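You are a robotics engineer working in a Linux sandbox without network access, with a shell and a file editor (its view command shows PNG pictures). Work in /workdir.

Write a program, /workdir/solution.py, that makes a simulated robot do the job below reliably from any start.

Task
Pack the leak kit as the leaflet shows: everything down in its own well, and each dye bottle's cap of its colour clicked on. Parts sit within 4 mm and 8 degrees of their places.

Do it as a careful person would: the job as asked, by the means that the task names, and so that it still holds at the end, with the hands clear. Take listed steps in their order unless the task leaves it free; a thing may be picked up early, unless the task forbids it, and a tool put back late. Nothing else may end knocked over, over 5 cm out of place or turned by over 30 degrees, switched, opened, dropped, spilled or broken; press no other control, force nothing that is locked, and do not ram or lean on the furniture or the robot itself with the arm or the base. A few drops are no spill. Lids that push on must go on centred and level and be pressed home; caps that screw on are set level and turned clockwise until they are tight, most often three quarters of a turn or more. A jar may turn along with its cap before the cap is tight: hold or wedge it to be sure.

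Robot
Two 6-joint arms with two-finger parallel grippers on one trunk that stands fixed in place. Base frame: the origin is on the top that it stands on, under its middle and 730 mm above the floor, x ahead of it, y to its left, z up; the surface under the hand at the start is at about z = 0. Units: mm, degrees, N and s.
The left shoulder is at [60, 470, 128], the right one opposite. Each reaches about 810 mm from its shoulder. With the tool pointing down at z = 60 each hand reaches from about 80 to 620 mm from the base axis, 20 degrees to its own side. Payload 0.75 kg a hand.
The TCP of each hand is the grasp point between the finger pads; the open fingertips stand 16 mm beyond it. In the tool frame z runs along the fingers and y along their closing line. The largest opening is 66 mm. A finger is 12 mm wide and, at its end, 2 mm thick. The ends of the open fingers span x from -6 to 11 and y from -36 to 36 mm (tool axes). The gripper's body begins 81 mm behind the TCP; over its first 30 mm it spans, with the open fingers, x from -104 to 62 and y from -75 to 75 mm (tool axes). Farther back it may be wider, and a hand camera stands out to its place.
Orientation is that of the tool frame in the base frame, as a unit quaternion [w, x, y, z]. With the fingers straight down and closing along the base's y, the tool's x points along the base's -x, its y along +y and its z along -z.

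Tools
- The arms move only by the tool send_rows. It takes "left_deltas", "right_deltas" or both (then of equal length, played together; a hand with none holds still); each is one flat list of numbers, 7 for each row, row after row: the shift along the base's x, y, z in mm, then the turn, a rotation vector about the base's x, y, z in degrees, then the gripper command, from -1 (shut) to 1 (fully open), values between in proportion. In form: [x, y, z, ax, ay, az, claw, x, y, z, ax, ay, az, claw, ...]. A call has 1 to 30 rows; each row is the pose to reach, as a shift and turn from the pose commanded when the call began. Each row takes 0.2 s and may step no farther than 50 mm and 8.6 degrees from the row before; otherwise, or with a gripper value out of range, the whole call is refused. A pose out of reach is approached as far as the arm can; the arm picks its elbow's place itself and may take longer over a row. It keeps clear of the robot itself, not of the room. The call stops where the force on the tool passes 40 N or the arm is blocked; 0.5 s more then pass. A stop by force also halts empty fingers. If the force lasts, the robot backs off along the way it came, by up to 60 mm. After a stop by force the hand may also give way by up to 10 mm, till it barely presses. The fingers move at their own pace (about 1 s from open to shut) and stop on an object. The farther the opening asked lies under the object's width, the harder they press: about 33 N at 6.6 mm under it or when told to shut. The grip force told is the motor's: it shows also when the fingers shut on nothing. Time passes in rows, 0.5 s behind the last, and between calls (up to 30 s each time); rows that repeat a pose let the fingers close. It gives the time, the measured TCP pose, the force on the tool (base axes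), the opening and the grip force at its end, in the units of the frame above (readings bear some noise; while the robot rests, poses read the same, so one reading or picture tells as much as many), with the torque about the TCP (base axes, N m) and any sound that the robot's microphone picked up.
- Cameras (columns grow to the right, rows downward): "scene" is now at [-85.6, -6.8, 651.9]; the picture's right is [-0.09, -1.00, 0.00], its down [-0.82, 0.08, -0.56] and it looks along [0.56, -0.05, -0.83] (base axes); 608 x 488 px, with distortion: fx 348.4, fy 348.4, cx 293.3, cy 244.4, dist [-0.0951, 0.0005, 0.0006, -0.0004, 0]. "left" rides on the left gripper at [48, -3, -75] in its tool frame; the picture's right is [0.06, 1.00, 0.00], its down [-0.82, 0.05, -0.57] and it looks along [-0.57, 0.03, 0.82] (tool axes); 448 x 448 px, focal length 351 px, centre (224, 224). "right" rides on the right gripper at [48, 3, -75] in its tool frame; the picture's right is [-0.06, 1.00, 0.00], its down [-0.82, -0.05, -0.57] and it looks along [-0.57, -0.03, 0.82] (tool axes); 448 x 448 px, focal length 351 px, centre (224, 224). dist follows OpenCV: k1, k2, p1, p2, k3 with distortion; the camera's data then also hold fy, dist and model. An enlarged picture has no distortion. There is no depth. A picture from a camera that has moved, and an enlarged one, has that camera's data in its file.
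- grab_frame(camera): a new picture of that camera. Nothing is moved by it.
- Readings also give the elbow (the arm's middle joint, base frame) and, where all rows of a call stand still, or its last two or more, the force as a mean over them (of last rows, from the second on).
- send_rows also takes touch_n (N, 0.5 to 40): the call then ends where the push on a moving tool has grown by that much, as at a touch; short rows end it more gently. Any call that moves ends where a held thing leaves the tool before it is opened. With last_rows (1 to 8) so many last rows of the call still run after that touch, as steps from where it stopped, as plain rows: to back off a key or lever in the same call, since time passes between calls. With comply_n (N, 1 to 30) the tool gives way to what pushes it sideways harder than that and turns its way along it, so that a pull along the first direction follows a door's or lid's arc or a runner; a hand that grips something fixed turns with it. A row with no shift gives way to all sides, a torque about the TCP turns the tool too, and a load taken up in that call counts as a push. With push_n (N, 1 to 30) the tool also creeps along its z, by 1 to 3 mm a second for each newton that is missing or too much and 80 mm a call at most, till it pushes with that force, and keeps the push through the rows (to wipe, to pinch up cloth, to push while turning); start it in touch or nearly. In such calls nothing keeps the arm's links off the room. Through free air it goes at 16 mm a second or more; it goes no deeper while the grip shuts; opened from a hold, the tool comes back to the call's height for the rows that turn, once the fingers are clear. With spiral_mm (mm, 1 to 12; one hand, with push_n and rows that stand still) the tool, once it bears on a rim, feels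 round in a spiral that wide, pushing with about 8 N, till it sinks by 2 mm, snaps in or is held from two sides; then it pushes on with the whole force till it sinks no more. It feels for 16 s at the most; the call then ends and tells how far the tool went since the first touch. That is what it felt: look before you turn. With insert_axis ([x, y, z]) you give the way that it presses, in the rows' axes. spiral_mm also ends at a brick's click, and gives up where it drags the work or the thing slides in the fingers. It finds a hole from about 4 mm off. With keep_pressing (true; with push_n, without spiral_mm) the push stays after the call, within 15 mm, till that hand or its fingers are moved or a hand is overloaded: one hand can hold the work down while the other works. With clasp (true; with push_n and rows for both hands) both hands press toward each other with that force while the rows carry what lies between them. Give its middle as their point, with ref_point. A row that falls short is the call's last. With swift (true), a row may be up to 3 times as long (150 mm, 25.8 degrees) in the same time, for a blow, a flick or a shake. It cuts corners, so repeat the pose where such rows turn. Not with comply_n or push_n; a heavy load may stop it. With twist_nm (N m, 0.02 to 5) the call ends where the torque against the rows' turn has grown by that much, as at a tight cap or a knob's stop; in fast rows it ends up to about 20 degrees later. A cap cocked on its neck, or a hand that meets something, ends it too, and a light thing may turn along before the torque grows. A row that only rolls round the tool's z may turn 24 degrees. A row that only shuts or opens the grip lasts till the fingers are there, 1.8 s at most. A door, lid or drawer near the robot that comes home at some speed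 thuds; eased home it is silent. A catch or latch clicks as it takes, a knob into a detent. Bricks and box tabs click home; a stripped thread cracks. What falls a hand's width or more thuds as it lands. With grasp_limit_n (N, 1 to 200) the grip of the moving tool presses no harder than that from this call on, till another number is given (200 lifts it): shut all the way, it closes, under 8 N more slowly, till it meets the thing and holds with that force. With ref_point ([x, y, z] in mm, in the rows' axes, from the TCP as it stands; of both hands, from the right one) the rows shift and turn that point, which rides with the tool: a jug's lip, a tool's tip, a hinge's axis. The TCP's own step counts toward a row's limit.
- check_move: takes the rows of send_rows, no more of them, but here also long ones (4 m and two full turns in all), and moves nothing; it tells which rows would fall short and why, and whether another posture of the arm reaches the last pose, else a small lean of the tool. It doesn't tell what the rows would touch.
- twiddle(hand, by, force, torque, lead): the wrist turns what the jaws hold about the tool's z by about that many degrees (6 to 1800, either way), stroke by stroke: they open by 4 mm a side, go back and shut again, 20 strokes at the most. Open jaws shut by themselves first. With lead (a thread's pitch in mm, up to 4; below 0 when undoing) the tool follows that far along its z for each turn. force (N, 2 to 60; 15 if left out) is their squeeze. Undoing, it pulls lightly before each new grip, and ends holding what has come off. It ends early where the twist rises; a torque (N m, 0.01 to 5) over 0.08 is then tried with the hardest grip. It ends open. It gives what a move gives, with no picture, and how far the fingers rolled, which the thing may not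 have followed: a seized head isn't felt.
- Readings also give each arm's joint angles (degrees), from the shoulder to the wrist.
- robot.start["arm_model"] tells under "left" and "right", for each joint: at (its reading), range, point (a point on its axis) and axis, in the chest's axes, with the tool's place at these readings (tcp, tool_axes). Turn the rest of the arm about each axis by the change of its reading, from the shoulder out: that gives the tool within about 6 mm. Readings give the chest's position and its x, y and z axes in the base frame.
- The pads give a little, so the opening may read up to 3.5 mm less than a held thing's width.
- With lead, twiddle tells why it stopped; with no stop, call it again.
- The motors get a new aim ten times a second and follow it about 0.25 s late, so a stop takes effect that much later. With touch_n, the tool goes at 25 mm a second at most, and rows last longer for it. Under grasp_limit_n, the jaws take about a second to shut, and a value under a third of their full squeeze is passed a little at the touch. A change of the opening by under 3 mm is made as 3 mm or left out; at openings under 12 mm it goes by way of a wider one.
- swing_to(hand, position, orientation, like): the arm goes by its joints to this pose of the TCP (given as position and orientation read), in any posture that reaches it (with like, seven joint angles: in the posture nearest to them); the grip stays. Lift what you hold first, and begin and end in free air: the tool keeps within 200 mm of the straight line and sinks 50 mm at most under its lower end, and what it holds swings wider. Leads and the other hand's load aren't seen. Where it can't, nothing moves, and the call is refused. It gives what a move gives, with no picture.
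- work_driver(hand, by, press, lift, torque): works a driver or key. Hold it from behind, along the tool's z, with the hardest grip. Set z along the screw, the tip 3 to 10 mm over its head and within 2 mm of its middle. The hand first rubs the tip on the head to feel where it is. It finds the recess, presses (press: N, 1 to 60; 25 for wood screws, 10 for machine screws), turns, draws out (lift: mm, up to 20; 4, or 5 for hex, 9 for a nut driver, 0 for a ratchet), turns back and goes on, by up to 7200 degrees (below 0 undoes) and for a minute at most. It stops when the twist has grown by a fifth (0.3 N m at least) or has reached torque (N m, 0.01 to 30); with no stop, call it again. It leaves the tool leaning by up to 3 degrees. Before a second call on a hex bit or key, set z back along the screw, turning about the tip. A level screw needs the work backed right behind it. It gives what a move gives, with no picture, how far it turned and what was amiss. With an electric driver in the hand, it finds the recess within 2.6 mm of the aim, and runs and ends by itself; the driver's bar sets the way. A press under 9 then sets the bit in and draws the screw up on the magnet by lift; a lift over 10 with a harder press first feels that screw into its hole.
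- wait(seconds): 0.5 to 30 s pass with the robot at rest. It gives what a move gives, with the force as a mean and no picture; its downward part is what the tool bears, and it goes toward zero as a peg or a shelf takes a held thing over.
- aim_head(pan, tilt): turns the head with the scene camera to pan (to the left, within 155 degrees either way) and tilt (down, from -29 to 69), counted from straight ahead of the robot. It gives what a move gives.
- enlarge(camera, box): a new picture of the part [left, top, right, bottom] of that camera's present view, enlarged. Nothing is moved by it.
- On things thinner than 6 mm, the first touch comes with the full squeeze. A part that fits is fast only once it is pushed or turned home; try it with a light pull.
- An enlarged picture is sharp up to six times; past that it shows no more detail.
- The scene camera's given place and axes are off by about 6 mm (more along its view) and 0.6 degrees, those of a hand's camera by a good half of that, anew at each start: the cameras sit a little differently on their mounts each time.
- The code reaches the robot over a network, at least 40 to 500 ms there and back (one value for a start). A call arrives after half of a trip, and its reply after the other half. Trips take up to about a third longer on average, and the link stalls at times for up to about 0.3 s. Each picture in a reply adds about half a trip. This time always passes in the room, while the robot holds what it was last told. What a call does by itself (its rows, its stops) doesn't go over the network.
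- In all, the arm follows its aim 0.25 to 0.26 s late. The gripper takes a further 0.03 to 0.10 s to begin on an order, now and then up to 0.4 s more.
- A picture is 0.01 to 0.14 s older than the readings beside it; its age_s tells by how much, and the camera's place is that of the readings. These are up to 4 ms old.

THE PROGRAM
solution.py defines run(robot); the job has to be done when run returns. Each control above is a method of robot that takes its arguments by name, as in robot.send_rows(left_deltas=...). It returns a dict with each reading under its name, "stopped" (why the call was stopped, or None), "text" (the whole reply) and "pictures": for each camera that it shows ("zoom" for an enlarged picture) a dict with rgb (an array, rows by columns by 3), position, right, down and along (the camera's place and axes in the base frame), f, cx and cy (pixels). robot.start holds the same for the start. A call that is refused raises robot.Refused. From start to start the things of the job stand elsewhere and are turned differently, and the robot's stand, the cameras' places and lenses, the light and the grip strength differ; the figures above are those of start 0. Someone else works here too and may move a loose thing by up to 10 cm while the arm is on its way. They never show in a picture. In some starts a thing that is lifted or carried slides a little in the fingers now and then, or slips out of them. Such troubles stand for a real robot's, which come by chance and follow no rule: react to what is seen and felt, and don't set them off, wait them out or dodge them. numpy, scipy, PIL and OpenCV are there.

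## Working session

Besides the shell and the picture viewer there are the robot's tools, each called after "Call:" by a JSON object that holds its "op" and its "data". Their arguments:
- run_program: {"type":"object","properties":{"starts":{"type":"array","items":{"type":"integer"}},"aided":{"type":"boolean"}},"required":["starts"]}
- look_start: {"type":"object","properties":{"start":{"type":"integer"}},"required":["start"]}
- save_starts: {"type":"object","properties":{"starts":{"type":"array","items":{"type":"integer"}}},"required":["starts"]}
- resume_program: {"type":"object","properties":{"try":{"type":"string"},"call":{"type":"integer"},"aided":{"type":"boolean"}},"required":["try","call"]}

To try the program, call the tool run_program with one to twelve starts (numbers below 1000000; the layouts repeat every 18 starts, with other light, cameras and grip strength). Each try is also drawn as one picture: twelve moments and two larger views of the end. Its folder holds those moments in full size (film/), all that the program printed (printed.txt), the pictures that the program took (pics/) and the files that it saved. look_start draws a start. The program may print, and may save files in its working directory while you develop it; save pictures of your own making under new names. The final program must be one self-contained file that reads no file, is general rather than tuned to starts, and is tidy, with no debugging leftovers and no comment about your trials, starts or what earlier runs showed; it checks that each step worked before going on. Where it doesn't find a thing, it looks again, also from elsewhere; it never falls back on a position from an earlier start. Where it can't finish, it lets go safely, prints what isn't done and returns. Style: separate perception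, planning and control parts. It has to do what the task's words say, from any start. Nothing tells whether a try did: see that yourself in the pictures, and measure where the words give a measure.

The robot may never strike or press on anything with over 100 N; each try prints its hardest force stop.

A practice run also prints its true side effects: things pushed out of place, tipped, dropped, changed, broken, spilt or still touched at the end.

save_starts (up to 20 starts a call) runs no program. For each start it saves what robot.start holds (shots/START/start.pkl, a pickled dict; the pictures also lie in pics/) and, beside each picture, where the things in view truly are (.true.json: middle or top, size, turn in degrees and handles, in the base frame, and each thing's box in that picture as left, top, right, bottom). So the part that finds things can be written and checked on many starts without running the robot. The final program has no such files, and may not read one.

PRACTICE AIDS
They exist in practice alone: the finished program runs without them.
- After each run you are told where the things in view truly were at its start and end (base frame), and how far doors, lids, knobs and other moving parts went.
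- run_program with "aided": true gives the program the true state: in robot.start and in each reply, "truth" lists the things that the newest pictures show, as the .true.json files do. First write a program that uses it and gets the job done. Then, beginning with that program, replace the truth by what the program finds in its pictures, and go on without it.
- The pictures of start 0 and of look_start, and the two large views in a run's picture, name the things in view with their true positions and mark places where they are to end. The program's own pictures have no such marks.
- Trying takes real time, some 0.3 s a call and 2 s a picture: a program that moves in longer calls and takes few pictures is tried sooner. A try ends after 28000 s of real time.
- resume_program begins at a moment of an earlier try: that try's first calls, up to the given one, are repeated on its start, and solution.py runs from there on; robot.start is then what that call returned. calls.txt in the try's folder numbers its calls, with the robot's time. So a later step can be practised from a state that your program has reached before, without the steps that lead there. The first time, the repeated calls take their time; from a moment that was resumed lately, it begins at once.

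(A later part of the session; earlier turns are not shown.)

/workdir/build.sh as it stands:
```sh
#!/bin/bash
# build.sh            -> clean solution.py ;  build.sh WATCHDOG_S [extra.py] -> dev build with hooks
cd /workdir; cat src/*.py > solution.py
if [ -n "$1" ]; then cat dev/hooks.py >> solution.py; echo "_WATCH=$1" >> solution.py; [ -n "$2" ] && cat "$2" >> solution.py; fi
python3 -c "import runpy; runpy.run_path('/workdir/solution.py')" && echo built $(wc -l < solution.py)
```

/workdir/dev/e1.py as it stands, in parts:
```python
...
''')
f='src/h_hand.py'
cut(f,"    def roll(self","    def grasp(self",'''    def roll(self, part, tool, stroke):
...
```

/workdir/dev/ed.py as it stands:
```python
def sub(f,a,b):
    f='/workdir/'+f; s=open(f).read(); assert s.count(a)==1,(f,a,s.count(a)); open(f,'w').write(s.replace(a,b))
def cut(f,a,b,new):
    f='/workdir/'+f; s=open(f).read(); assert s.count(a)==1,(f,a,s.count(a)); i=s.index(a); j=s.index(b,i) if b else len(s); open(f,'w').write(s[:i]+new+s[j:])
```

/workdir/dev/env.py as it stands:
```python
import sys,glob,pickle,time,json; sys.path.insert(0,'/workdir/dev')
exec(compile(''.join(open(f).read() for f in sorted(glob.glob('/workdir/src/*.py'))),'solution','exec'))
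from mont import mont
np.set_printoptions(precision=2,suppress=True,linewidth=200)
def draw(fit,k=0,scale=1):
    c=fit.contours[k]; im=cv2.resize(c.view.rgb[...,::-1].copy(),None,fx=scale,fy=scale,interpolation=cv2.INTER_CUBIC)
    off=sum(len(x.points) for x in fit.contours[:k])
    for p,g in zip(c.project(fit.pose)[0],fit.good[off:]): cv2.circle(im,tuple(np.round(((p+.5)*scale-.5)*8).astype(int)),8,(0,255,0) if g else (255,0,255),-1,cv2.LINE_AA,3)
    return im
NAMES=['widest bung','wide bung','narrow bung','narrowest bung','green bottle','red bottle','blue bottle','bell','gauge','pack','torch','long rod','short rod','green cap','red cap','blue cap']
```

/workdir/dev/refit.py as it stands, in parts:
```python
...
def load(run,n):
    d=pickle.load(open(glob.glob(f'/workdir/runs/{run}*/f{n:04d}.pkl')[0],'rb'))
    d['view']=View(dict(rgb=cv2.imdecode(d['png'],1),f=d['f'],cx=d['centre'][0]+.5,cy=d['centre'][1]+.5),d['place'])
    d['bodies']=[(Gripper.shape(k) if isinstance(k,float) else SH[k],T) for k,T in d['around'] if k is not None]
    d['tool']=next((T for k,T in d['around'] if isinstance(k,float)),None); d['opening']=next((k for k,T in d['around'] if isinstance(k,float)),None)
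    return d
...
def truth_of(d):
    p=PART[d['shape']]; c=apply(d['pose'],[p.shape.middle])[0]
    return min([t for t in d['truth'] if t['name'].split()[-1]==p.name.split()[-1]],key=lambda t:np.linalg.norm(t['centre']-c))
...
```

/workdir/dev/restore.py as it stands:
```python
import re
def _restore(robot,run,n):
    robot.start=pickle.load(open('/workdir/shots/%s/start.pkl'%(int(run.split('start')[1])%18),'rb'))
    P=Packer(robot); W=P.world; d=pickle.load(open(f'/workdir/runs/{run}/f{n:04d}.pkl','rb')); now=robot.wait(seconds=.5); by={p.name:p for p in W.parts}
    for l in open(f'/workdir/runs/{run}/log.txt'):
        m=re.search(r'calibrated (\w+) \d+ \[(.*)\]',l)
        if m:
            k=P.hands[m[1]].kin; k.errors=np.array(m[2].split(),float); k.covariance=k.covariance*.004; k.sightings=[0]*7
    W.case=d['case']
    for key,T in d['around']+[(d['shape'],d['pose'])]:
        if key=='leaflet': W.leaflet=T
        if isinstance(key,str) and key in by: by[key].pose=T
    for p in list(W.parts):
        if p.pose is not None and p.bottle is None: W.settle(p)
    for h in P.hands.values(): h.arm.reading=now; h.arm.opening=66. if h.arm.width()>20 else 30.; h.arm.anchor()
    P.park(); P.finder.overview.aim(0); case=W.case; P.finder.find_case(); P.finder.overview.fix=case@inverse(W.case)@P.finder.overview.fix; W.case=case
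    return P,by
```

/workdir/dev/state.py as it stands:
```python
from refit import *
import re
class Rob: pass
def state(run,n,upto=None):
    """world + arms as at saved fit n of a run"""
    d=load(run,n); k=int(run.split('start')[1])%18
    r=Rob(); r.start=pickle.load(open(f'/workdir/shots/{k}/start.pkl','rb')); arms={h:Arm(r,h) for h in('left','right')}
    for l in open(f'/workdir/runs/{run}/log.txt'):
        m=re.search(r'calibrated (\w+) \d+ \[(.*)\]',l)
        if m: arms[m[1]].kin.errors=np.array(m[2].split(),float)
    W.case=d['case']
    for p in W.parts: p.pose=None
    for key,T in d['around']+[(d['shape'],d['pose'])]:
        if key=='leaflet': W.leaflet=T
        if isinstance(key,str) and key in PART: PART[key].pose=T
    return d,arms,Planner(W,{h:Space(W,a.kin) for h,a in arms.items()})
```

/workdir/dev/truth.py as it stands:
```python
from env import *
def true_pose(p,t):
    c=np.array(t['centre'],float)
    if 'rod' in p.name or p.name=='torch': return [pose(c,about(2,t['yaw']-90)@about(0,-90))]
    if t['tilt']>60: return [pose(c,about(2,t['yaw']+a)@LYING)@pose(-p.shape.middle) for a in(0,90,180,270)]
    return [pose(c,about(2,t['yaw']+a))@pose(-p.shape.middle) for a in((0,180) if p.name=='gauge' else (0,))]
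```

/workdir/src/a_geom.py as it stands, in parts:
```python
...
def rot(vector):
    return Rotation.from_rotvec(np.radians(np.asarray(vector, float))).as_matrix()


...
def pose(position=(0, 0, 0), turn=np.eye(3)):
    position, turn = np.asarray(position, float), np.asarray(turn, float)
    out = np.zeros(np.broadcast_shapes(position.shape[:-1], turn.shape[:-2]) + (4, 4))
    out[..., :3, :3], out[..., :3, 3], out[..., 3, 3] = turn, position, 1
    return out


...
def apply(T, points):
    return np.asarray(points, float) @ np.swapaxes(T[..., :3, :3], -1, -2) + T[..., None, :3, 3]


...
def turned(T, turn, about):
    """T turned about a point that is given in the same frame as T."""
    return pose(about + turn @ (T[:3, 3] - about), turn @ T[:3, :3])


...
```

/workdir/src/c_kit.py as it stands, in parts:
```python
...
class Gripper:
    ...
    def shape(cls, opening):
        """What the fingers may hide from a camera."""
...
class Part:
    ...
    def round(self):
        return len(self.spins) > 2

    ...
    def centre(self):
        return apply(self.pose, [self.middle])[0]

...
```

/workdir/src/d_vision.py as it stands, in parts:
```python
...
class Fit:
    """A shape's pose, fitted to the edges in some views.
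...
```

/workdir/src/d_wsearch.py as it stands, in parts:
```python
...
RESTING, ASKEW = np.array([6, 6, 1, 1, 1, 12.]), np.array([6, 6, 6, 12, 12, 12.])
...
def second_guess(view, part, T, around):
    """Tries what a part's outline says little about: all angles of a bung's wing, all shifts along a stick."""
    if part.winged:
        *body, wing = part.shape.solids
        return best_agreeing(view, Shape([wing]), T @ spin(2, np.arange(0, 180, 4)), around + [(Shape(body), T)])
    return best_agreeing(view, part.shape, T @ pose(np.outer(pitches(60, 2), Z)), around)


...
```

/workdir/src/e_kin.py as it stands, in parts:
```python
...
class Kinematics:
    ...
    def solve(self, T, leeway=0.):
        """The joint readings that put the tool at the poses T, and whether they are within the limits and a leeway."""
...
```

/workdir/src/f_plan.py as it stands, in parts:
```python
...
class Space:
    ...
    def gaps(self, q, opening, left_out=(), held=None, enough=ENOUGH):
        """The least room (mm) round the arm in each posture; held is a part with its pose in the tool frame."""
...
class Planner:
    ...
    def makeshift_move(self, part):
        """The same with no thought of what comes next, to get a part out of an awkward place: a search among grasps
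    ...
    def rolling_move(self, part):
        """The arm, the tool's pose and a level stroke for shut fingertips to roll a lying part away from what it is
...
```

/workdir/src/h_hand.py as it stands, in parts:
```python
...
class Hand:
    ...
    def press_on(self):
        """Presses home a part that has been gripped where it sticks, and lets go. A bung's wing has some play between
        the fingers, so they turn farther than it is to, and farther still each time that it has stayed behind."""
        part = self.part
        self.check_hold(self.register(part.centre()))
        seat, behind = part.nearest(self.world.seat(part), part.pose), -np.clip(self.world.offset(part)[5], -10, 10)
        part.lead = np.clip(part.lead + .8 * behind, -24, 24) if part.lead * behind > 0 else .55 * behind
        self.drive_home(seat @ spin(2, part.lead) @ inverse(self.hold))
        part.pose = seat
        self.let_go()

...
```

```bash
cd /workdir/dev; python3 - <<'E'
from ed import *
sub('src/h_hand.py',"-24, 24) if","-28, 28) if")
E
cat > v.py <<'E'
from state import *
run='032_start58'
for n in (93,95):
    d=load(run,n); p=PART[d['shape']]; v=d['view']; around=d['bodies']
    f=Fit([v],p.shape,d['pose'],around,[2,2,1.5,1.5,1.5,4],2); print(n,p.name,'%.2f'%f.quality,f.merit,f.pose[:3,2].round(2),f.pose[:3,3].round(1),truth_of(d)['centre'],truth_of(d)['tilt'])
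    for piv in (15,25):
        g=turned(f.pose,rot(180*Z),apply(f.pose,[piv*Z])[0])
        o=Fit([v],p.shape,g,around,1.3*ASKEW,8); o2=Fit([v], p.shape, second_guess(v, p, o.pose, around), around, ASKEW, 2)
        print('  ',piv,'%.2f'%o.quality,o.merit,'%.2f'%o2.quality,o2.merit,o2.pose[:3,2].round(2),apply(o2.pose,[p.shape.middle])[0].round(1))
d,arms,P=state('032_start51',171)
p=PART['long rod']; print(p.centre(),p.pose[:3,2]); t=time.time(); m=P.rolling_move(p); print(m,time.time()-t)
if m: print(P.spaces[m[0]].gaps(P.spaces[m[0]].kin.solve(m[1])[0][None],0,[p.shape]))
print(P.makeshift_move(p))
E
timeout 300 python3 v.py; grep -n "d8[89] \|d9[0-9] " -B1 -A1 ../runs/032_start58/log.txt | cut -c1-150 | head -40
```

```text
93 narrowest bung 0.65 65 [-0.64 -0.77 -0.08] [ 601.2 -430.6   27.7] [608.0, -444.0, 27.0] 86
   15 0.75 98 0.75 99 [0.63 0.77 0.08] [ 598.2 -434.2   27.5]
   25 0.06 -188 0.08 -201 [0.61 0.78 0.12] [ 582.5 -454.6   24.6]
95 narrowest bung 0.74 90 [-0.64 -0.76 -0.07] [ 601.3 -430.5   28.6] [608.0, -444.0, 27.0] 86
   15 0.65 53 0.65 53 [0.64 0.77 0.06] [ 598.2 -434.1   28.2]
   25 0.27 -85 0.31 -71 [ 0.6   0.8  -0.03] [ 590.5 -442.4   30.1]
[556.93  65.59  18.75] [-0.01  1.    0.01]
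('left', array([[ -0.  ,   1.  ,   0.07, 545.24],
       [  0.96,   0.02,  -0.28,  95.31],
       [ -0.28,   0.07,  -0.96,  39.37],
       [  0.  ,   0.  ,   0.  ,   1.  ]]), array([22.1 ,  0.18, -0.  ])) 8.424694061279297
[-4.01]
None
160- 359 #224 TAKE narrowest bung right [ 573.  -463.8   36.9] tilt 40 w 17.00 q [-12.7  29.   91.5  44.4  52.9 -97.1]
161: 366 #227    fit narrowest bung d88 q0.83/238 [ 0.4  1.1 -0.2  0.4  0.1  0.5]
162: 369 #229    fit narrowest bung d89 q0.85/228 [-0.1 -0.3  0.2 -0.  -0.1 -0.4]
163- 372 #231    line [-0.2 -0.7  0.2 -0.  -0.2] -> [-0.3  0.2  0.6  0.2 -0.6] h7 1
--
168- 376 #237 TAKE narrowest bung right [ 573.3 -463.    36.9] tilt 30 w 17.00 q [-9.8 29.3 87.2 30.5 54.7 95.6]
169: 387 #241    fit narrowest bung d90 q0.11/192 [ 2.2  0.   0.   0.1 -0.  31.3]
170: 387 #241    fit narrowest bung d91 q0.09/173 [ 1.7 -1.7 -0.1  1.9 -5.   1.8]
171: 387 #241 NEAR narrowest bung d92 q0.65/214
172: 387 #241    fit narrowest bung d93 q0.65/217 [ 0.   0.  -0.1 -2.6 -3.1 -0.3]
173- 387 #241   taken False TRUE [22.7  5.8  1.2] tilt 86 yaw 51.0
174- 387 #241 TAKE narrowest bung right [ 585.3 -449.8   25.8] tilt 45 w 17.00 q [ -12.    29.2   99.3   58.1   42.1 -111.7]
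175: 396 #245    fit narrowest bung d94 q0.73/187 [ 0.5  1.1  0.5 -0.5  0.2 -0.3]
176: 399 #247    fit narrowest bung d95 q0.75/184 [-0.5 -0.8  0.6 -0.2 -0.1 -0.1]
177- 401 #248    line [-0.1  0.4  0.1  0.1  0.2] -> [-0.1  0.4  0.1  0.1  0.2] h10 0
--
182- 406 #255 TAKE narrowest bung right [ 585.4 -449.5   26.9] tilt 7 w 17.00 q [  1.7  34.8  76.5  -4.8  61.8 129.5]
183: 418 #259    fit narrowest bung d96 q0.14/209 [ 1.6  2.1  0.1 -0.1  0.1  1.4]
184: 418 #259    fit narrowest bung d97 q0.14/222 [ 3.7 -0.8  1.3 -3.6  2.7  3.8]
185: 418 #259 NEAR narrowest bung d98 q0.71/163
186: 418 #259    fit narrowest bung d99 q0.70/163 [-0.   0.   0.1 -0.1  0.1  0. ]
187- 418 #259   taken False TRUE [10.1 -9.3 -2.4] tilt 92 yaw 146.0
```

```bash
cd /workdir/dev; timeout 560 python3 t_plan.py
```

```text
0 redc:l0/1-0M>l30/4-60/14 11s
1 bluec:r0/1-0M>r30/3-60/4 redc:l10/1-10M>l40/4-50/7 13s
2 bluec:r0/1-0M>r40/4-50/4 redc:l0/1-0M>l50/3-40/5 greenc:r10/1-10M>r30/3-60/5 13s
3 bluec:~r44/15-30M>r30/3-60/4 13s
4 short:l41/7-33/14 redc:l45/5-0M>l20/1-70/19 greenc:r45/6-0M>r30/3-60/5 14s
5 long:~r48/16-41/16 bluec:r0/1-0M>r30/3-60/4 redc:l10/1-10M>l50/3-40/6 13s
6 bluec:r20/1-20M>r30/3-60/4 redc:l0/1-0M>l50/3-40/5 greenc:r0/1-0M>r30/3-60/4 15s
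7 redc:l10/1-10M>l50/3-40/5 10s
8 bluec:r0/1-0M>r40/4-50/4 greenc:r0/1-0M>r30/3-60/5 12s
9 long:l41/15-30/12 blue b:l0/1-0M>l50/3-40/3 redc:~l43/13-40M>l40/3-50/11 greenc:r24/10-20M>r30/3-60/5 25s
10 redc:l30/5-60/14 8s
11 greenc:r10/1-80/15 10s
12 bluec:r30/11-0M>r30/3-60/4 11s
13 long:r41/11-41/26 short:l41/7-33/14 bluec:r10/1-10M>r50/3-40/5 redc:l10/1-10M>l30/3-60/6 12s
14 redc:l10/1-17F>r20/2-70/7 9s
15 redc:l30/2-0M>l30/3-60/5 8s
16 short:l41/7-33/14 redc:l20/1-70/19 greenc:~r36/4-2M>r20/2-70/6 12s
17 bluec:r10/1-10M>r30/3-60/4 greenc:r30/3-0M>r30/3-60/4 14s
```

```bash
cd /workdir; ./build.sh; cp solution.py tmp/sol_034.py; python3 -m pyflakes solution.py 2>/dev/null | head
```

```text
built 2575
```

Call:
{"op": "run_program", "data": {"starts": [100,101,102,103,104,105,106,107,108,109,110,111], "aided": false}}

```text
start 100: the program ran to its end; ended at 1261 s after 828 calls; force stops 0; side effects: none; picture: runs/034_start100/film.png
truly, at the start (base frame, mm): widest drain bung middle [549.0, 168.0, 37.0], turned -18.0 degrees; wide drain bung middle [365.0, -300.0, 37.0], turned 90.0 degrees; narrow drain bung middle [273.0, 210.0, 25.0], turned 40.0 degrees; narrowest drain bung middle [457.0, -343.0, 37.0], turned 171.0 degrees; dye bottle middle [345.0, 319.0, 48.0], turned 64.0 degrees; dye bottle middle [284.0, -322.0, 36.0], turned -119.0 degrees; dye bottle middle [331.0, 199.0, 48.0], turned 170.0 degrees; sniffer bell middle [624.0, -460.0, 38.0], turned -24.0 degrees; pressure gauge middle [476.0, -466.0, 25.0], turned -14.0 degrees; smoke pellet pack middle [607.0, 282.0, 30.0], turned 82.0 degrees; purple torch middle [605.0, -210.0, 31.0], turned 90.0 degrees; long listening rod middle [605.0, -55.0, 26.0], turned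 90.0 degrees; short listening rod middle [605.0, 100.0, 26.0], turned 90.0 degrees; bottle cap middle [655.0, -134.0, 22.0], turned -106.0 degrees; bottle cap middle [507.0, 260.0, 22.0], turned 70.0 degrees; bottle cap middle [541.0, -258.0, 22.0], turned 94.0 degrees
truly, at the end (base frame, mm): widest drain bung middle [373.0, -189.0, 49.0], turned -90.0 degrees; wide drain bung middle [373.0, -121.0, 50.0], turned -90.0 degrees; narrow drain bung middle [373.0, -66.0, 49.0], turned -86.0 degrees; narrowest drain bung middle [372.0, -19.0, 49.0], turned 90.0 degrees; dye bottle middle [438.0, -194.0, 56.0], turned -70.0 degrees; dye bottle middle [439.0, -144.0, 56.0], turned 151.0 degrees; dye bottle middle [438.0, -96.0, 56.0], turned -71.0 degrees; sniffer bell middle [372.0, 43.0, 52.0], turned 80.0 degrees; pressure gauge middle [437.0, -25.0, 40.0], turned 90.0 degrees; smoke pellet pack middle [437.0, 53.0, 42.0], turned 90.0 degrees; purple torch middle [499.0, -157.0, 41.0], turned 90.0 degrees; long listening rod middle [484.0, -1.0, 41.0], turned 90.0 degrees; short listening rod middle [513.0, 0.0, 41.0], turned 90.0 degrees; bottle cap middle [438.0, -194.0, 88.0], turned -157.0 degrees; bottle cap middle [439.0, -144.0, 88.0], turned 165.0 degrees; bottle cap middle [438.0, -96.0, 88.0], turned -110.0 degrees
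The kit is packed.

start 101: the program ran to its end; ended at 1126 s after 797 calls; force stops 0; side effects: none; picture: runs/034_start101/film.png
truly, at the start (base frame, mm): widest drain bung middle [486.0, 256.0, 37.0], turned -107.0 degrees; wide drain bung middle [277.0, -351.0, 25.0], turned -67.0 degrees; narrow drain bung middle [423.0, 134.0, 37.0], turned 149.0 degrees; narrowest drain bung middle [473.0, -402.0, 37.0], turned 132.0 degrees; dye bottle middle [608.0, 256.0, 48.0], turned -150.0 degrees; dye bottle middle [354.0, -265.0, 48.0], turned -105.0 degrees; dye bottle middle [289.0, 217.0, 36.0], turned -142.0 degrees; sniffer bell middle [368.0, -471.0, 38.0], turned 170.0 degrees; pressure gauge middle [458.0, -309.0, 25.0], turned -170.0 degrees; smoke pellet pack middle [321.0, 318.0, 30.0], turned 22.0 degrees; purple torch middle [605.0, -210.0, 31.0], turned 90.0 degrees; long listening rod middle [605.0, -55.0, 26.0], turned 90.0 degrees; short listening rod middle [605.0, 100.0, 26.0], turned 90.0 degrees; bottle cap middle [532.0, -267.0, 22.0], turned -1.0 degrees; bottle cap middle [583.0, 343.0, 22.0], turned 51.0 degrees; bottle cap middle [609.0, -393.0, 22.0], turned 0.0 degrees
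truly, at the end (base frame, mm): widest drain bung middle [372.0, -188.0, 49.0], turned -90.0 degrees; wide drain bung middle [372.0, -121.0, 49.0], turned -90.0 degrees; narrow drain bung middle [372.0, -64.0, 49.0], turned 90.0 degrees; narrowest drain bung middle [371.0, -17.0, 49.0], turned -89.0 degrees; dye bottle middle [437.0, -196.0, 56.0], turned 121.0 degrees; dye bottle middle [437.0, -144.0, 56.0], turned -108.0 degrees; dye bottle middle [437.0, -94.0, 56.0], turned -22.0 degrees; sniffer bell middle [371.0, 45.0, 52.0], turned -55.0 degrees; pressure gauge middle [436.0, -25.0, 40.0], turned 91.0 degrees; smoke pellet pack middle [437.0, 54.0, 42.0], turned -90.0 degrees; purple torch middle [496.0, -156.0, 41.0], turned 90.0 degrees; long listening rod middle [486.0, 1.0, 41.0], turned 90.0 degrees; short listening rod middle [513.0, 0.0, 41.0], turned 90.0 degrees; bottle cap middle [437.0, -196.0, 88.0], turned -43.0 degrees; bottle cap middle [437.0, -144.0, 88.0], turned 165.0 degrees; bottle cap middle [437.0, -94.0, 88.0], turned -154.0 degrees
setback: it is not where it was
The kit is packed.

start 102: the program ran to its end; ended at 1240 s after 898 calls; force stops 0; side effects: none; picture: runs/034_start102/film.png
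truly, at the start (base frame, mm): widest drain bung middle [470.0, 374.0, 37.0], turned -46.0 degrees; wide drain bung middle [277.0, -219.0, 25.0], turned -164.0 degrees; narrow drain bung middle [403.0, 258.0, 37.0], turned -28.0 degrees; narrowest drain bung middle [346.0, -381.0, 37.0], turned -48.0 degrees; dye bottle middle [549.0, 270.0, 48.0], turned -18.0 degrees; dye bottle middle [269.0, -282.0, 36.0], turned -154.0 degrees; dye bottle middle [320.0, 310.0, 48.0], turned -10.0 degrees; sniffer bell middle [452.0, -209.0, 38.0], turned 179.0 degrees; pressure gauge middle [627.0, -316.0, 25.0], turned -97.0 degrees; smoke pellet pack middle [645.0, 345.0, 30.0], turned 128.0 degrees; purple torch middle [605.0, -110.0, 31.0], turned 90.0 degrees; long listening rod middle [605.0, 45.0, 26.0], turned 90.0 degrees; short listening rod middle [605.0, 200.0, 26.0], turned 90.0 degrees; bottle cap middle [440.0, -284.0, 22.0], turned 102.0 degrees; bottle cap middle [562.0, 373.0, 22.0], turned -136.0 degrees; bottle cap middle [644.0, -96.0, 22.0], turned -78.0 degrees
truly, at the end (base frame, mm): widest drain bung middle [372.0, -87.0, 49.0], turned -91.0 degrees; wide drain bung middle [373.0, -22.0, 49.0], turned -90.0 degrees; narrow drain bung middle [374.0, 35.0, 49.0], turned 90.0 degrees; narrowest drain bung middle [372.0, 81.0, 49.0], turned -90.0 degrees; dye bottle middle [439.0, -96.0, 56.0], turned 119.0 degrees; dye bottle middle [438.0, -45.0, 56.0], turned 70.0 degrees; dye bottle middle [438.0, 4.0, 56.0], turned 52.0 degrees; sniffer bell middle [372.0, 143.0, 52.0], turned -76.0 degrees; pressure gauge middle [437.0, 73.0, 40.0], turned 90.0 degrees; smoke pellet pack middle [439.0, 152.0, 42.0], turned -91.0 degrees; purple torch middle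 [499.0, -57.0, 41.0], turned 90.0 degrees; long listening rod middle [486.0, 100.0, 41.0], turned 90.0 degrees; short listening rod middle [513.0, 99.0, 41.0], turned 90.0 degrees; bottle cap middle [439.0, -96.0, 88.0], turned -119.0 degrees; bottle cap middle [438.0, -45.0, 88.0], turned 104.0 degrees; bottle cap middle [438.0, 4.0, 88.0], turned -167.0 degrees
The kit is packed.

start 103: the program ran to its end; ended at 1184 s after 910 calls; force stops 0; side effects: none; picture: runs/034_start103/film.png
truly, at the start (base frame, mm): widest drain bung middle [379.0, 304.0, 37.0], turned -156.0 degrees; wide drain bung middle [385.0, -309.0, 37.0], turned 13.0 degrees; narrow drain bung middle [439.0, 136.0, 37.0], turned -18.0 degrees; narrowest drain bung middle [369.0, -453.0, 37.0], turned 97.0 degrees; dye bottle middle [526.0, 227.0, 48.0], turned -151.0 degrees; dye bottle middle [315.0, -372.0, 14.0], turned 89.0 degrees; dye bottle middle [454.0, 195.0, 48.0], turned 12.0 degrees; sniffer bell middle [524.0, -393.0, 38.0], turned -85.0 degrees; pressure gauge middle [698.0, -326.0, 25.0], turned 46.0 degrees; smoke pellet pack middle [508.0, 287.0, 30.0], turned 87.0 degrees; purple torch middle [655.0, -210.0, 31.0], turned 90.0 degrees; long listening rod middle [655.0, -55.0, 26.0], turned 90.0 degrees; short listening rod middle [655.0, 100.0, 26.0], turned 90.0 degrees; bottle cap middle [587.0, -434.0, 22.0], turned -125.0 degrees; bottle cap middle [651.0, 311.0, 22.0], turned -13.0 degrees; bottle cap middle [508.0, -266.0, 22.0], turned -62.0 degrees
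truly, at the end (base frame, mm): widest drain bung middle [423.0, -187.0, 51.0], turned 90.0 degrees; wide drain bung middle [421.0, -123.0, 49.0], turned -90.0 degrees; narrow drain bung middle [423.0, -64.0, 50.0], turned -89.0 degrees; narrowest drain bung middle [423.0, -19.0, 50.0], turned 88.0 degrees; dye bottle middle [487.0, -196.0, 56.0], turned 12.0 degrees; dye bottle middle [487.0, -145.0, 56.0], turned -42.0 degrees; dye bottle middle [486.0, -95.0, 56.0], turned 40.0 degrees; sniffer bell middle [421.0, 45.0, 52.0], turned 4.0 degrees; pressure gauge middle [487.0, -27.0, 40.0], turned 90.0 degrees; smoke pellet pack middle [488.0, 52.0, 42.0], turned 89.0 degrees; purple torch middle [546.0, -157.0, 41.0], turned 90.0 degrees; long listening rod middle [535.0, -1.0, 41.0], turned 90.0 degrees; short listening rod middle [566.0, 0.0, 41.0], turned 90.0 degrees; bottle cap middle [487.0, -196.0, 88.0], turned -104.0 degrees; bottle cap middle [487.0, -145.0, 88.0], turned 111.0 degrees; bottle cap middle [486.0, -95.0, 88.0], turned -171.0 degrees
The kit is packed.

start 104: the program ran to its end; ended at 1229 s after 829 calls; force stops 0; side effects: none; picture: runs/034_start104/film.png
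truly, at the start (base frame, mm): widest drain bung middle [629.0, 201.0, 37.0], turned -87.0 degrees; wide drain bung middle [275.0, -382.0, 25.0], turned 108.0 degrees; narrow drain bung middle [365.0, 160.0, 37.0], turned 90.0 degrees; narrowest drain bung middle [541.0, -407.0, 37.0], turned -52.0 degrees; dye bottle middle [523.0, 256.0, 48.0], turned -147.0 degrees; dye bottle middle [366.0, -273.0, 48.0], turned -177.0 degrees; dye bottle middle [245.0, 260.0, 14.0], turned 88.0 degrees; sniffer bell middle [631.0, -448.0, 38.0], turned -7.0 degrees; pressure gauge middle [467.0, -370.0, 25.0], turned 0.0 degrees; smoke pellet pack middle [474.0, 281.0, 30.0], turned 4.0 degrees; purple torch middle [605.0, -210.0, 31.0], turned 90.0 degrees; long listening rod middle [605.0, -55.0, 26.0], turned 90.0 degrees; short listening rod middle [605.0, 100.0, 26.0], turned 90.0 degrees; bottle cap middle [501.0, -255.0, 22.0], turned -166.0 degrees; bottle cap middle [620.0, 289.0, 22.0], turned -128.0 degrees; bottle cap middle [410.0, -465.0, 22.0], turned -150.0 degrees
truly, at the end (base frame, mm): widest drain bung middle [375.0, -187.0, 51.0], turned -90.0 degrees; wide drain bung middle [375.0, -121.0, 49.0], turned 90.0 degrees; narrow drain bung middle [374.0, -64.0, 49.0], turned -90.0 degrees; narrowest drain bung middle [375.0, -17.0, 49.0], turned -90.0 degrees; dye bottle middle [440.0, -196.0, 56.0], turned 19.0 degrees; dye bottle middle [440.0, -145.0, 56.0], turned 2.0 degrees; dye bottle middle [439.0, -96.0, 56.0], turned 147.0 degrees; sniffer bell middle [375.0, 44.0, 52.0], turned 128.0 degrees; pressure gauge middle [439.0, -26.0, 40.0], turned 90.0 degrees; smoke pellet pack middle [439.0, 53.0, 42.0], turned -89.0 degrees; purple torch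 middle [500.0, -157.0, 41.0], turned 90.0 degrees; long listening rod middle [488.0, -1.0, 41.0], turned 90.0 degrees; short listening rod middle [518.0, -2.0, 41.0], turned 90.0 degrees; bottle cap middle [440.0, -196.0, 88.0], turned -13.0 degrees; bottle cap middle [440.0, -145.0, 88.0], turned -157.0 degrees; bottle cap middle [439.0, -96.0, 88.0], turned -77.0 degrees
The kit is packed.

start 105: the program ran to its end; ended at 945 s after 754 calls; force stops 0; side effects: none; picture: runs/034_start105/film.png
truly, at the start (base frame, mm): widest drain bung middle [548.0, 422.0, 37.0], turned -1.0 degrees; wide drain bung middle [414.0, -181.0, 37.0], turned 130.0 degrees; narrow drain bung middle [312.0, 342.0, 37.0], turned 30.0 degrees; narrowest drain bung middle [624.0, -382.0, 37.0], turned 66.0 degrees; dye bottle middle [451.0, 300.0, 48.0], turned -178.0 degrees; dye bottle middle [392.0, -256.0, 48.0], turned 33.0 degrees; dye bottle middle [386.0, 274.0, 48.0], turned 68.0 degrees; sniffer bell middle [654.0, -218.0, 38.0], turned 98.0 degrees; pressure gauge middle [439.0, -371.0, 25.0], turned 149.0 degrees; smoke pellet pack middle [635.0, 389.0, 30.0], turned 157.0 degrees; purple torch middle [605.0, -110.0, 31.0], turned 90.0 degrees; long listening rod middle [605.0, 45.0, 26.0], turned 90.0 degrees; short listening rod middle [606.0, 200.0, 26.0], turned 90.0 degrees; bottle cap middle [330.0, -356.0, 22.0], turned 114.0 degrees; bottle cap middle [644.0, 134.0, 22.0], turned 79.0 degrees; bottle cap middle [535.0, -160.0, 22.0], turned -21.0 degrees
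truly, at the end (base frame, mm): widest drain bung middle [372.0, -86.0, 50.0], turned -90.0 degrees; wide drain bung middle [373.0, -22.0, 49.0], turned 95.0 degrees; narrow drain bung middle [374.0, 34.0, 49.0], turned -90.0 degrees; narrowest drain bung middle [373.0, 80.0, 50.0], turned 91.0 degrees; dye bottle middle [438.0, -96.0, 56.0], turned -131.0 degrees; dye bottle middle [437.0, -45.0, 56.0], turned -43.0 degrees; dye bottle middle [438.0, 5.0, 56.0], turned -176.0 degrees; sniffer bell middle [374.0, 144.0, 52.0], turned -142.0 degrees; pressure gauge middle [438.0, 74.0, 40.0], turned 89.0 degrees; smoke pellet pack middle [439.0, 152.0, 42.0], turned 90.0 degrees; purple torch middle [499.0, -56.0, 41.0], turned 90.0 degrees; long listening rod middle [485.0, 100.0, 41.0], turned 90.0 degrees; short listening rod middle [513.0, 99.0, 41.0], turned 90.0 degrees; bottle cap middle [438.0, -96.0, 88.0], turned -92.0 degrees; bottle cap middle [437.0, -45.0, 88.0], turned -162.0 degrees; bottle cap middle [438.0, 5.0, 88.0], turned -137.0 degrees
The kit is packed.

start 106: the program ran to its end; ended at 1562 s after 869 calls; force stops 0; side effects: none; picture: runs/034_start106/film.png
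truly, at the start (base frame, mm): widest drain bung middle [548.0, 206.0, 37.0], turned 149.0 degrees; wide drain bung middle [381.0, -269.0, 37.0], turned -23.0 degrees; narrow drain bung middle [389.0, 172.0, 37.0], turned 120.0 degrees; narrowest drain bung middle [676.0, -353.0, 37.0], turned -33.0 degrees; dye bottle middle [664.0, 205.0, 48.0], turned -33.0 degrees; dye bottle middle [446.0, -279.0, 48.0], turned -156.0 degrees; dye bottle middle [469.0, 202.0, 48.0], turned -55.0 degrees; sniffer bell middle [417.0, -465.0, 38.0], turned -73.0 degrees; pressure gauge middle [565.0, -293.0, 25.0], turned 103.0 degrees; smoke pellet pack middle [399.0, 312.0, 30.0], turned -166.0 degrees; purple torch middle [655.0, -210.0, 31.0], turned 90.0 degrees; long listening rod middle [655.0, -55.0, 26.0], turned 90.0 degrees; short listening rod middle [655.0, 100.0, 26.0], turned 90.0 degrees; bottle cap middle [622.0, -37.0, 22.0], turned -170.0 degrees; bottle cap middle [446.0, 321.0, 22.0], turned 80.0 degrees; bottle cap middle [545.0, -463.0, 22.0], turned -174.0 degrees
truly, at the end (base frame, mm): widest drain bung middle [422.0, -186.0, 49.0], turned 84.0 degrees; wide drain bung middle [422.0, -121.0, 50.0], turned -90.0 degrees; narrow drain bung middle [422.0, -63.0, 49.0], turned 90.0 degrees; narrowest drain bung middle [422.0, -17.0, 49.0], turned 91.0 degrees; dye bottle middle [489.0, -195.0, 56.0], turned -6.0 degrees; dye bottle middle [489.0, -144.0, 56.0], turned -21.0 degrees; dye bottle middle [488.0, -96.0, 56.0], turned -167.0 degrees; sniffer bell middle [423.0, 46.0, 52.0], turned 47.0 degrees; pressure gauge middle [486.0, -25.0, 40.0], turned 90.0 degrees; smoke pellet pack middle [488.0, 53.0, 42.0], turned -91.0 degrees; purple torch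 middle [549.0, -155.0, 41.0], turned 90.0 degrees; long listening rod middle [535.0, 0.0, 41.0], turned 90.0 degrees; short listening rod middle [566.0, 1.0, 41.0], turned 90.0 degrees; bottle cap middle [489.0, -195.0, 88.0], turned -108.0 degrees; bottle cap middle [489.0, -144.0, 88.0], turned 104.0 degrees; bottle cap middle [488.0, -96.0, 88.0], turned -106.0 degrees
setback: stopped in row 5 (right hand): the held thing left the tool; the commanded pose is now the measured one
setback: stopped in row 6 (left hand): the held thing left the tool; the commanded pose is now the measured one
setback: out of reach
The kit is packed.

start 107: the program ran to its end; ended at 1151 s after 844 calls; force stops 0; side effects: none; picture: runs/034_start107/film.png
truly, at the start (base frame, mm): widest drain bung middle [387.0, 477.0, 37.0], turned 142.0 degrees; wide drain bung middle [473.0, -151.0, 37.0], turned 90.0 degrees; narrow drain bung middle [412.0, 347.0, 37.0], turned -107.0 degrees; narrowest drain bung middle [619.0, -249.0, 37.0], turned 137.0 degrees; dye bottle middle [505.0, 389.0, 48.0], turned 74.0 degrees; dye bottle middle [359.0, -201.0, 48.0], turned -51.0 degrees; dye bottle middle [311.0, 407.0, 14.0], turned 83.0 degrees; sniffer bell middle [523.0, -239.0, 38.0], turned 61.0 degrees; pressure gauge middle [418.0, -309.0, 25.0], turned 40.0 degrees; smoke pellet pack middle [522.0, 305.0, 30.0], turned 13.0 degrees; purple torch middle [655.0, -60.0, 31.0], turned 90.0 degrees; long listening rod middle [655.0, 95.0, 26.0], turned 90.0 degrees; short listening rod middle [656.0, 250.0, 26.0], turned 90.0 degrees; bottle cap middle [649.0, -185.0, 22.0], turned 110.0 degrees; bottle cap middle [503.0, 435.0, 22.0], turned -4.0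 degrees; bottle cap middle [545.0, -154.0, 22.0], turned -15.0 degrees
truly, at the end (base frame, mm): widest drain bung middle [423.0, -36.0, 49.0], turned 89.0 degrees; wide drain bung middle [423.0, 28.0, 49.0], turned 92.0 degrees; narrow drain bung middle [422.0, 85.0, 49.0], turned -90.0 degrees; narrowest drain bung middle [423.0, 134.0, 50.0], turned -88.0 degrees; dye bottle middle [488.0, -45.0, 56.0], turned 101.0 degrees; dye bottle middle [488.0, 5.0, 56.0], turned -172.0 degrees; dye bottle middle [488.0, 56.0, 56.0], turned 156.0 degrees; sniffer bell middle [424.0, 195.0, 52.0], turned 107.0 degrees; pressure gauge middle [488.0, 126.0, 40.0], turned 90.0 degrees; smoke pellet pack middle [488.0, 204.0, 42.0], turned 90.0 degrees; purple torch middle [549.0, -7.0, 41.0], turned 90.0 degrees; long listening rod middle [536.0, 151.0, 41.0], turned 90.0 degrees; short listening rod middle [565.0, 149.0, 41.0], turned 90.0 degrees; bottle cap middle [488.0, -45.0, 88.0], turned -95.0 degrees; bottle cap middle [488.0, 5.0, 88.0], turned -179.0 degrees; bottle cap middle [488.0, 56.0, 88.0], turned -167.0 degrees
setback: stopped in row 1 (left hand): the held thing left the tool; the commanded pose is now the measured one
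setback: the fingers are blocked
The kit is packed.

start 108: the program ran to its end; ended at 1061 s after 829 calls; force stops 0; side effects: none; picture: runs/034_start108/film.png
truly, at the start (base frame, mm): widest drain bung middle [465.0, 300.0, 37.0], turned 90.0 degrees; wide drain bung middle [356.0, -386.0, 37.0], turned 14.0 degrees; narrow drain bung middle [365.0, 160.0, 37.0], turned 90.0 degrees; narrowest drain bung middle [559.0, -348.0, 37.0], turned -61.0 degrees; dye bottle middle [497.0, 212.0, 48.0], turned 125.0 degrees; dye bottle middle [246.0, -356.0, 14.0], turned -87.0 degrees; dye bottle middle [361.0, 212.0, 48.0], turned 21.0 degrees; sniffer bell middle [450.0, -478.0, 38.0], turned 150.0 degrees; pressure gauge middle [483.0, -356.0, 25.0], turned 70.0 degrees; smoke pellet pack middle [579.0, 258.0, 30.0], turned -33.0 degrees; purple torch middle [605.0, -210.0, 31.0], turned 90.0 degrees; long listening rod middle [605.0, -55.0, 26.0], turned 90.0 degrees; short listening rod middle [605.0, 100.0, 26.0], turned 90.0 degrees; bottle cap middle [640.0, -370.0, 22.0], turned 32.0 degrees; bottle cap middle [372.0, 317.0, 22.0], turned -115.0 degrees; bottle cap middle [640.0, -98.0, 22.0], turned -179.0 degrees
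truly, at the end (base frame, mm): widest drain bung middle [372.0, -187.0, 50.0], turned -91.0 degrees; wide drain bung middle [373.0, -121.0, 51.0], turned 90.0 degrees; narrow drain bung middle [373.0, -65.0, 49.0], turned -90.0 degrees; narrowest drain bung middle [373.0, -17.0, 49.0], turned -89.0 degrees; dye bottle middle [437.0, -195.0, 56.0], turned 157.0 degrees; dye bottle middle [439.0, -145.0, 56.0], turned -79.0 degrees; dye bottle middle [437.0, -95.0, 56.0], turned 79.0 degrees; sniffer bell middle [372.0, 45.0, 52.0], turned 91.0 degrees; pressure gauge middle [437.0, -26.0, 40.0], turned 90.0 degrees; smoke pellet pack middle [438.0, 52.0, 42.0], turned -90.0 degrees; purple torch middle [496.0, -156.0, 41.0], turned 90.0 degrees; long listening rod middle [483.0, -1.0, 41.0], turned 90.0 degrees; short listening rod middle [514.0, 0.0, 41.0], turned 90.0 degrees; bottle cap middle [437.0, -195.0, 88.0], turned -91.0 degrees; bottle cap middle [439.0, -145.0, 88.0], turned -131.0 degrees; bottle cap middle [437.0, -95.0, 88.0], turned 179.0 degrees
The kit is packed.

start 109: the program ran to its end; ended at 1097 s after 753 calls; force stops 0; side effects: none; picture: runs/034_start109/film.png
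truly, at the start (base frame, mm): widest drain bung middle [563.0, 318.0, 37.0], turned 150.0 degrees; wide drain bung middle [283.0, -319.0, 25.0], turned -75.0 degrees; narrow drain bung middle [401.0, 183.0, 37.0], turned 153.0 degrees; narrowest drain bung middle [573.0, -340.0, 37.0], turned -55.0 degrees; dye bottle middle [656.0, -80.0, 48.0], turned -163.0 degrees; dye bottle middle [411.0, -394.0, 48.0], turned -19.0 degrees; dye bottle middle [330.0, 221.0, 48.0], turned -108.0 degrees; sniffer bell middle [627.0, -439.0, 38.0], turned -36.0 degrees; pressure gauge middle [472.0, -398.0, 25.0], turned -97.0 degrees; smoke pellet pack middle [333.0, 326.0, 30.0], turned 135.0 degrees; purple torch middle [605.0, -210.0, 31.0], turned 90.0 degrees; long listening rod middle [605.0, -55.0, 26.0], turned 90.0 degrees; short listening rod middle [605.0, 100.0, 26.0], turned 90.0 degrees; bottle cap middle [377.0, -449.0, 22.0], turned -53.0 degrees; bottle cap middle [529.0, 120.0, 22.0], turned -74.0 degrees; bottle cap middle [507.0, -284.0, 22.0], turned 41.0 degrees
truly, at the end (base frame, mm): widest drain bung middle [373.0, -187.0, 51.0], turned 89.0 degrees; wide drain bung middle [373.0, -120.0, 49.0], turned -90.0 degrees; narrow drain bung middle [374.0, -65.0, 49.0], turned -90.0 degrees; narrowest drain bung middle [373.0, -17.0, 49.0], turned -91.0 degrees; dye bottle middle [439.0, -194.0, 56.0], turned -133.0 degrees; dye bottle middle [438.0, -145.0, 56.0], turned -49.0 degrees; dye bottle middle [438.0, -94.0, 56.0], turned -5.0 degrees; sniffer bell middle [375.0, 46.0, 52.0], turned 82.0 degrees; pressure gauge middle [437.0, -24.0, 40.0], turned 90.0 degrees; smoke pellet pack middle [439.0, 53.0, 42.0], turned -90.0 degrees; purple torch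 middle [498.0, -156.0, 41.0], turned 90.0 degrees; long listening rod middle [486.0, 1.0, 41.0], turned 90.0 degrees; short listening rod middle [517.0, 2.0, 41.0], turned 90.0 degrees; bottle cap middle [439.0, -194.0, 88.0], turned 177.0 degrees; bottle cap middle [438.0, -145.0, 88.0], turned -138.0 degrees; bottle cap middle [438.0, -94.0, 88.0], turned 168.0 degrees
The kit is packed.

start 110: the program ran to its end; ended at 964 s after 704 calls; force stops 0; side effects: none; picture: runs/034_start110/film.png
truly, at the start (base frame, mm): widest drain bung middle [485.0, 325.0, 37.0], turned 102.0 degrees; wide drain bung middle [283.0, -290.0, 25.0], turned -14.0 degrees; narrow drain bung middle [336.0, 200.0, 37.0], turned 14.0 degrees; narrowest drain bung middle [659.0, -294.0, 37.0], turned -111.0 degrees; dye bottle middle [455.0, 210.0, 48.0], turned 90.0 degrees; dye bottle middle [361.0, -255.0, 48.0], turned -46.0 degrees; dye bottle middle [329.0, 286.0, 48.0], turned 14.0 degrees; sniffer bell middle [611.0, -405.0, 38.0], turned 115.0 degrees; pressure gauge middle [467.0, -320.0, 25.0], turned 0.0 degrees; smoke pellet pack middle [591.0, 247.0, 30.0], turned 19.0 degrees; purple torch middle [605.0, -160.0, 31.0], turned 90.0 degrees; long listening rod middle [605.0, -5.0, 26.0], turned 90.0 degrees; short listening rod middle [605.0, 150.0, 26.0], turned 90.0 degrees; bottle cap middle [611.0, -302.0, 22.0], turned 107.0 degrees; bottle cap middle [522.0, 215.0, 22.0], turned -144.0 degrees; bottle cap middle [506.0, -266.0, 22.0], turned -109.0 degrees
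truly, at the end (base frame, mm): widest drain bung middle [373.0, -136.0, 50.0], turned 90.0 degrees; wide drain bung middle [372.0, -72.0, 49.0], turned 91.0 degrees; narrow drain bung middle [373.0, -15.0, 49.0], turned 90.0 degrees; narrowest drain bung middle [373.0, 32.0, 49.0], turned -89.0 degrees; dye bottle middle [438.0, -146.0, 56.0], turned -89.0 degrees; dye bottle middle [439.0, -95.0, 56.0], turned 60.0 degrees; dye bottle middle [437.0, -45.0, 56.0], turned 91.0 degrees; sniffer bell middle [374.0, 96.0, 52.0], turned -168.0 degrees; pressure gauge middle [438.0, 24.0, 40.0], turned 90.0 degrees; smoke pellet pack middle [438.0, 102.0, 42.0], turned 90.0 degrees; purple torch middle [496.0, -107.0, 41.0], turned 90.0 degrees; long listening rod middle [486.0, 51.0, 41.0], turned 90.0 degrees; short listening rod middle [515.0, 49.0, 41.0], turned 90.0 degrees; bottle cap middle [438.0, -146.0, 88.0], turned -104.0 degrees; bottle cap middle [439.0, -95.0, 88.0], turned 152.0 degrees; bottle cap middle [437.0, -45.0, 88.0], turned -156.0 degrees
setback: stopped in row 2 (right hand): the held thing left the tool; the commanded pose is now the measured one
The kit is packed.

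start 111: the program ran to its end; ended at 1048 s after 805 calls; force stops 0; side effects: none; picture: runs/034_start111/film.png
truly, at the start (base frame, mm): widest drain bung middle [579.0, 315.0, 37.0], turned 154.0 degrees; wide drain bung middle [415.0, -150.0, 37.0], turned 90.0 degrees; narrow drain bung middle [466.0, 329.0, 37.0], turned 15.0 degrees; narrowest drain bung middle [405.0, -328.0, 37.0], turned 12.0 degrees; dye bottle middle [672.0, 397.0, 48.0], turned -111.0 degrees; dye bottle middle [441.0, -224.0, 48.0], turned -152.0 degrees; dye bottle middle [316.0, 346.0, 36.0], turned 33.0 degrees; sniffer bell middle [679.0, -331.0, 38.0], turned -131.0 degrees; pressure gauge middle [597.0, -228.0, 25.0], turned -4.0 degrees; smoke pellet pack middle [576.0, 393.0, 30.0], turned 174.0 degrees; purple torch middle [655.0, -60.0, 31.0], turned 90.0 degrees; long listening rod middle [655.0, 95.0, 26.0], turned 90.0 degrees; short listening rod middle [656.0, 250.0, 26.0], turned 90.0 degrees; bottle cap middle [503.0, -228.0, 22.0], turned 85.0 degrees; bottle cap middle [489.0, 398.0, 22.0], turned 111.0 degrees; leaflet middle [201.0, 69.0, 133.0], turned 93.0 degrees
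truly, at the end (base frame, mm): widest drain bung middle [424.0, -37.0, 49.0], turned 90.0 degrees; wide drain bung middle [421.0, 28.0, 50.0], turned -86.0 degrees; narrow drain bung middle [423.0, 84.0, 49.0], turned -90.0 degrees; narrowest drain bung middle [422.0, 133.0, 49.0], turned -90.0 degrees; dye bottle middle [488.0, -45.0, 56.0], turned -19.0 degrees; dye bottle middle [487.0, 4.0, 56.0], turned 88.0 degrees; dye bottle middle [487.0, 54.0, 56.0], turned 95.0 degrees; sniffer bell middle [423.0, 195.0, 52.0], turned -122.0 degrees; pressure gauge middle [487.0, 125.0, 40.0], turned 89.0 degrees; smoke pellet pack middle [488.0, 203.0, 42.0], turned 89.0 degrees; purple torch middle [546.0, -6.0, 41.0], turned 90.0 degrees; long listening rod middle [536.0, 149.0, 41.0], turned 90.0 degrees; short listening rod middle [564.0, 151.0, 41.0], turned 89.0 degrees; bottle cap middle [488.0, -45.0, 88.0], turned -61.0 degrees; bottle cap middle [487.0, 4.0, 88.0], turned 165.0 degrees; bottle cap middle [487.0, 54.0, 88.0], turned -169.0 degrees
truly, parts that move: kitchen scale tare button slides from 0 (shut) to 2 (open) mm: -0 at the start, -0 to -0 on the way, -0 at the end
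setback: it is not where it was
The kit is packed.
```

```bash
cd /workdir; cmp solution.py tmp/sol_034.py && echo "solution.py = the build that ran"; ls runs/034_start100 runs/034_start100/film; for d in runs/034_*; do echo $d; cat $d/printed.txt | cut -c1-140; done
```

```text
solution.py = the build that ran
runs/034_start100:
calls.txt
film
film.png
pics
printed.txt
solution.py

runs/034_start100/film:
00_0s.png
01_35s.png
02_84s.png
03_131s.png
04_190s.png
05_302s.png
06_418s.png
07_661s.png
08_773s.png
09_909s.png
10_1124s.png
11_1261s.png
runs/034_start100
The kit is packed.
runs/034_start101
setback: it is not where it was
The kit is packed.
runs/034_start102
The kit is packed.
runs/034_start103
The kit is packed.
runs/034_start104
The kit is packed.
runs/034_start105
The kit is packed.
runs/034_start106
setback: stopped in row 5 (right hand): the held thing left the tool; the commanded pose is now the measured one
setback: stopped in row 6 (left hand): the held thing left the tool; the commanded pose is now the measured one
setback: out of reach
The kit is packed.
runs/034_start107
setback: stopped in row 1 (left hand): the held thing left the tool; the commanded pose is now the measured one
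setback: the fingers are blocked
The kit is packed.
runs/034_start108
The kit is packed.
runs/034_start109
The kit is packed.
runs/034_start110
setback: stopped in row 2 (right hand): the held thing left the tool; the commanded pose is now the measured one
The kit is packed.
runs/034_start111
setback: it is not where it was
The kit is packed.
```

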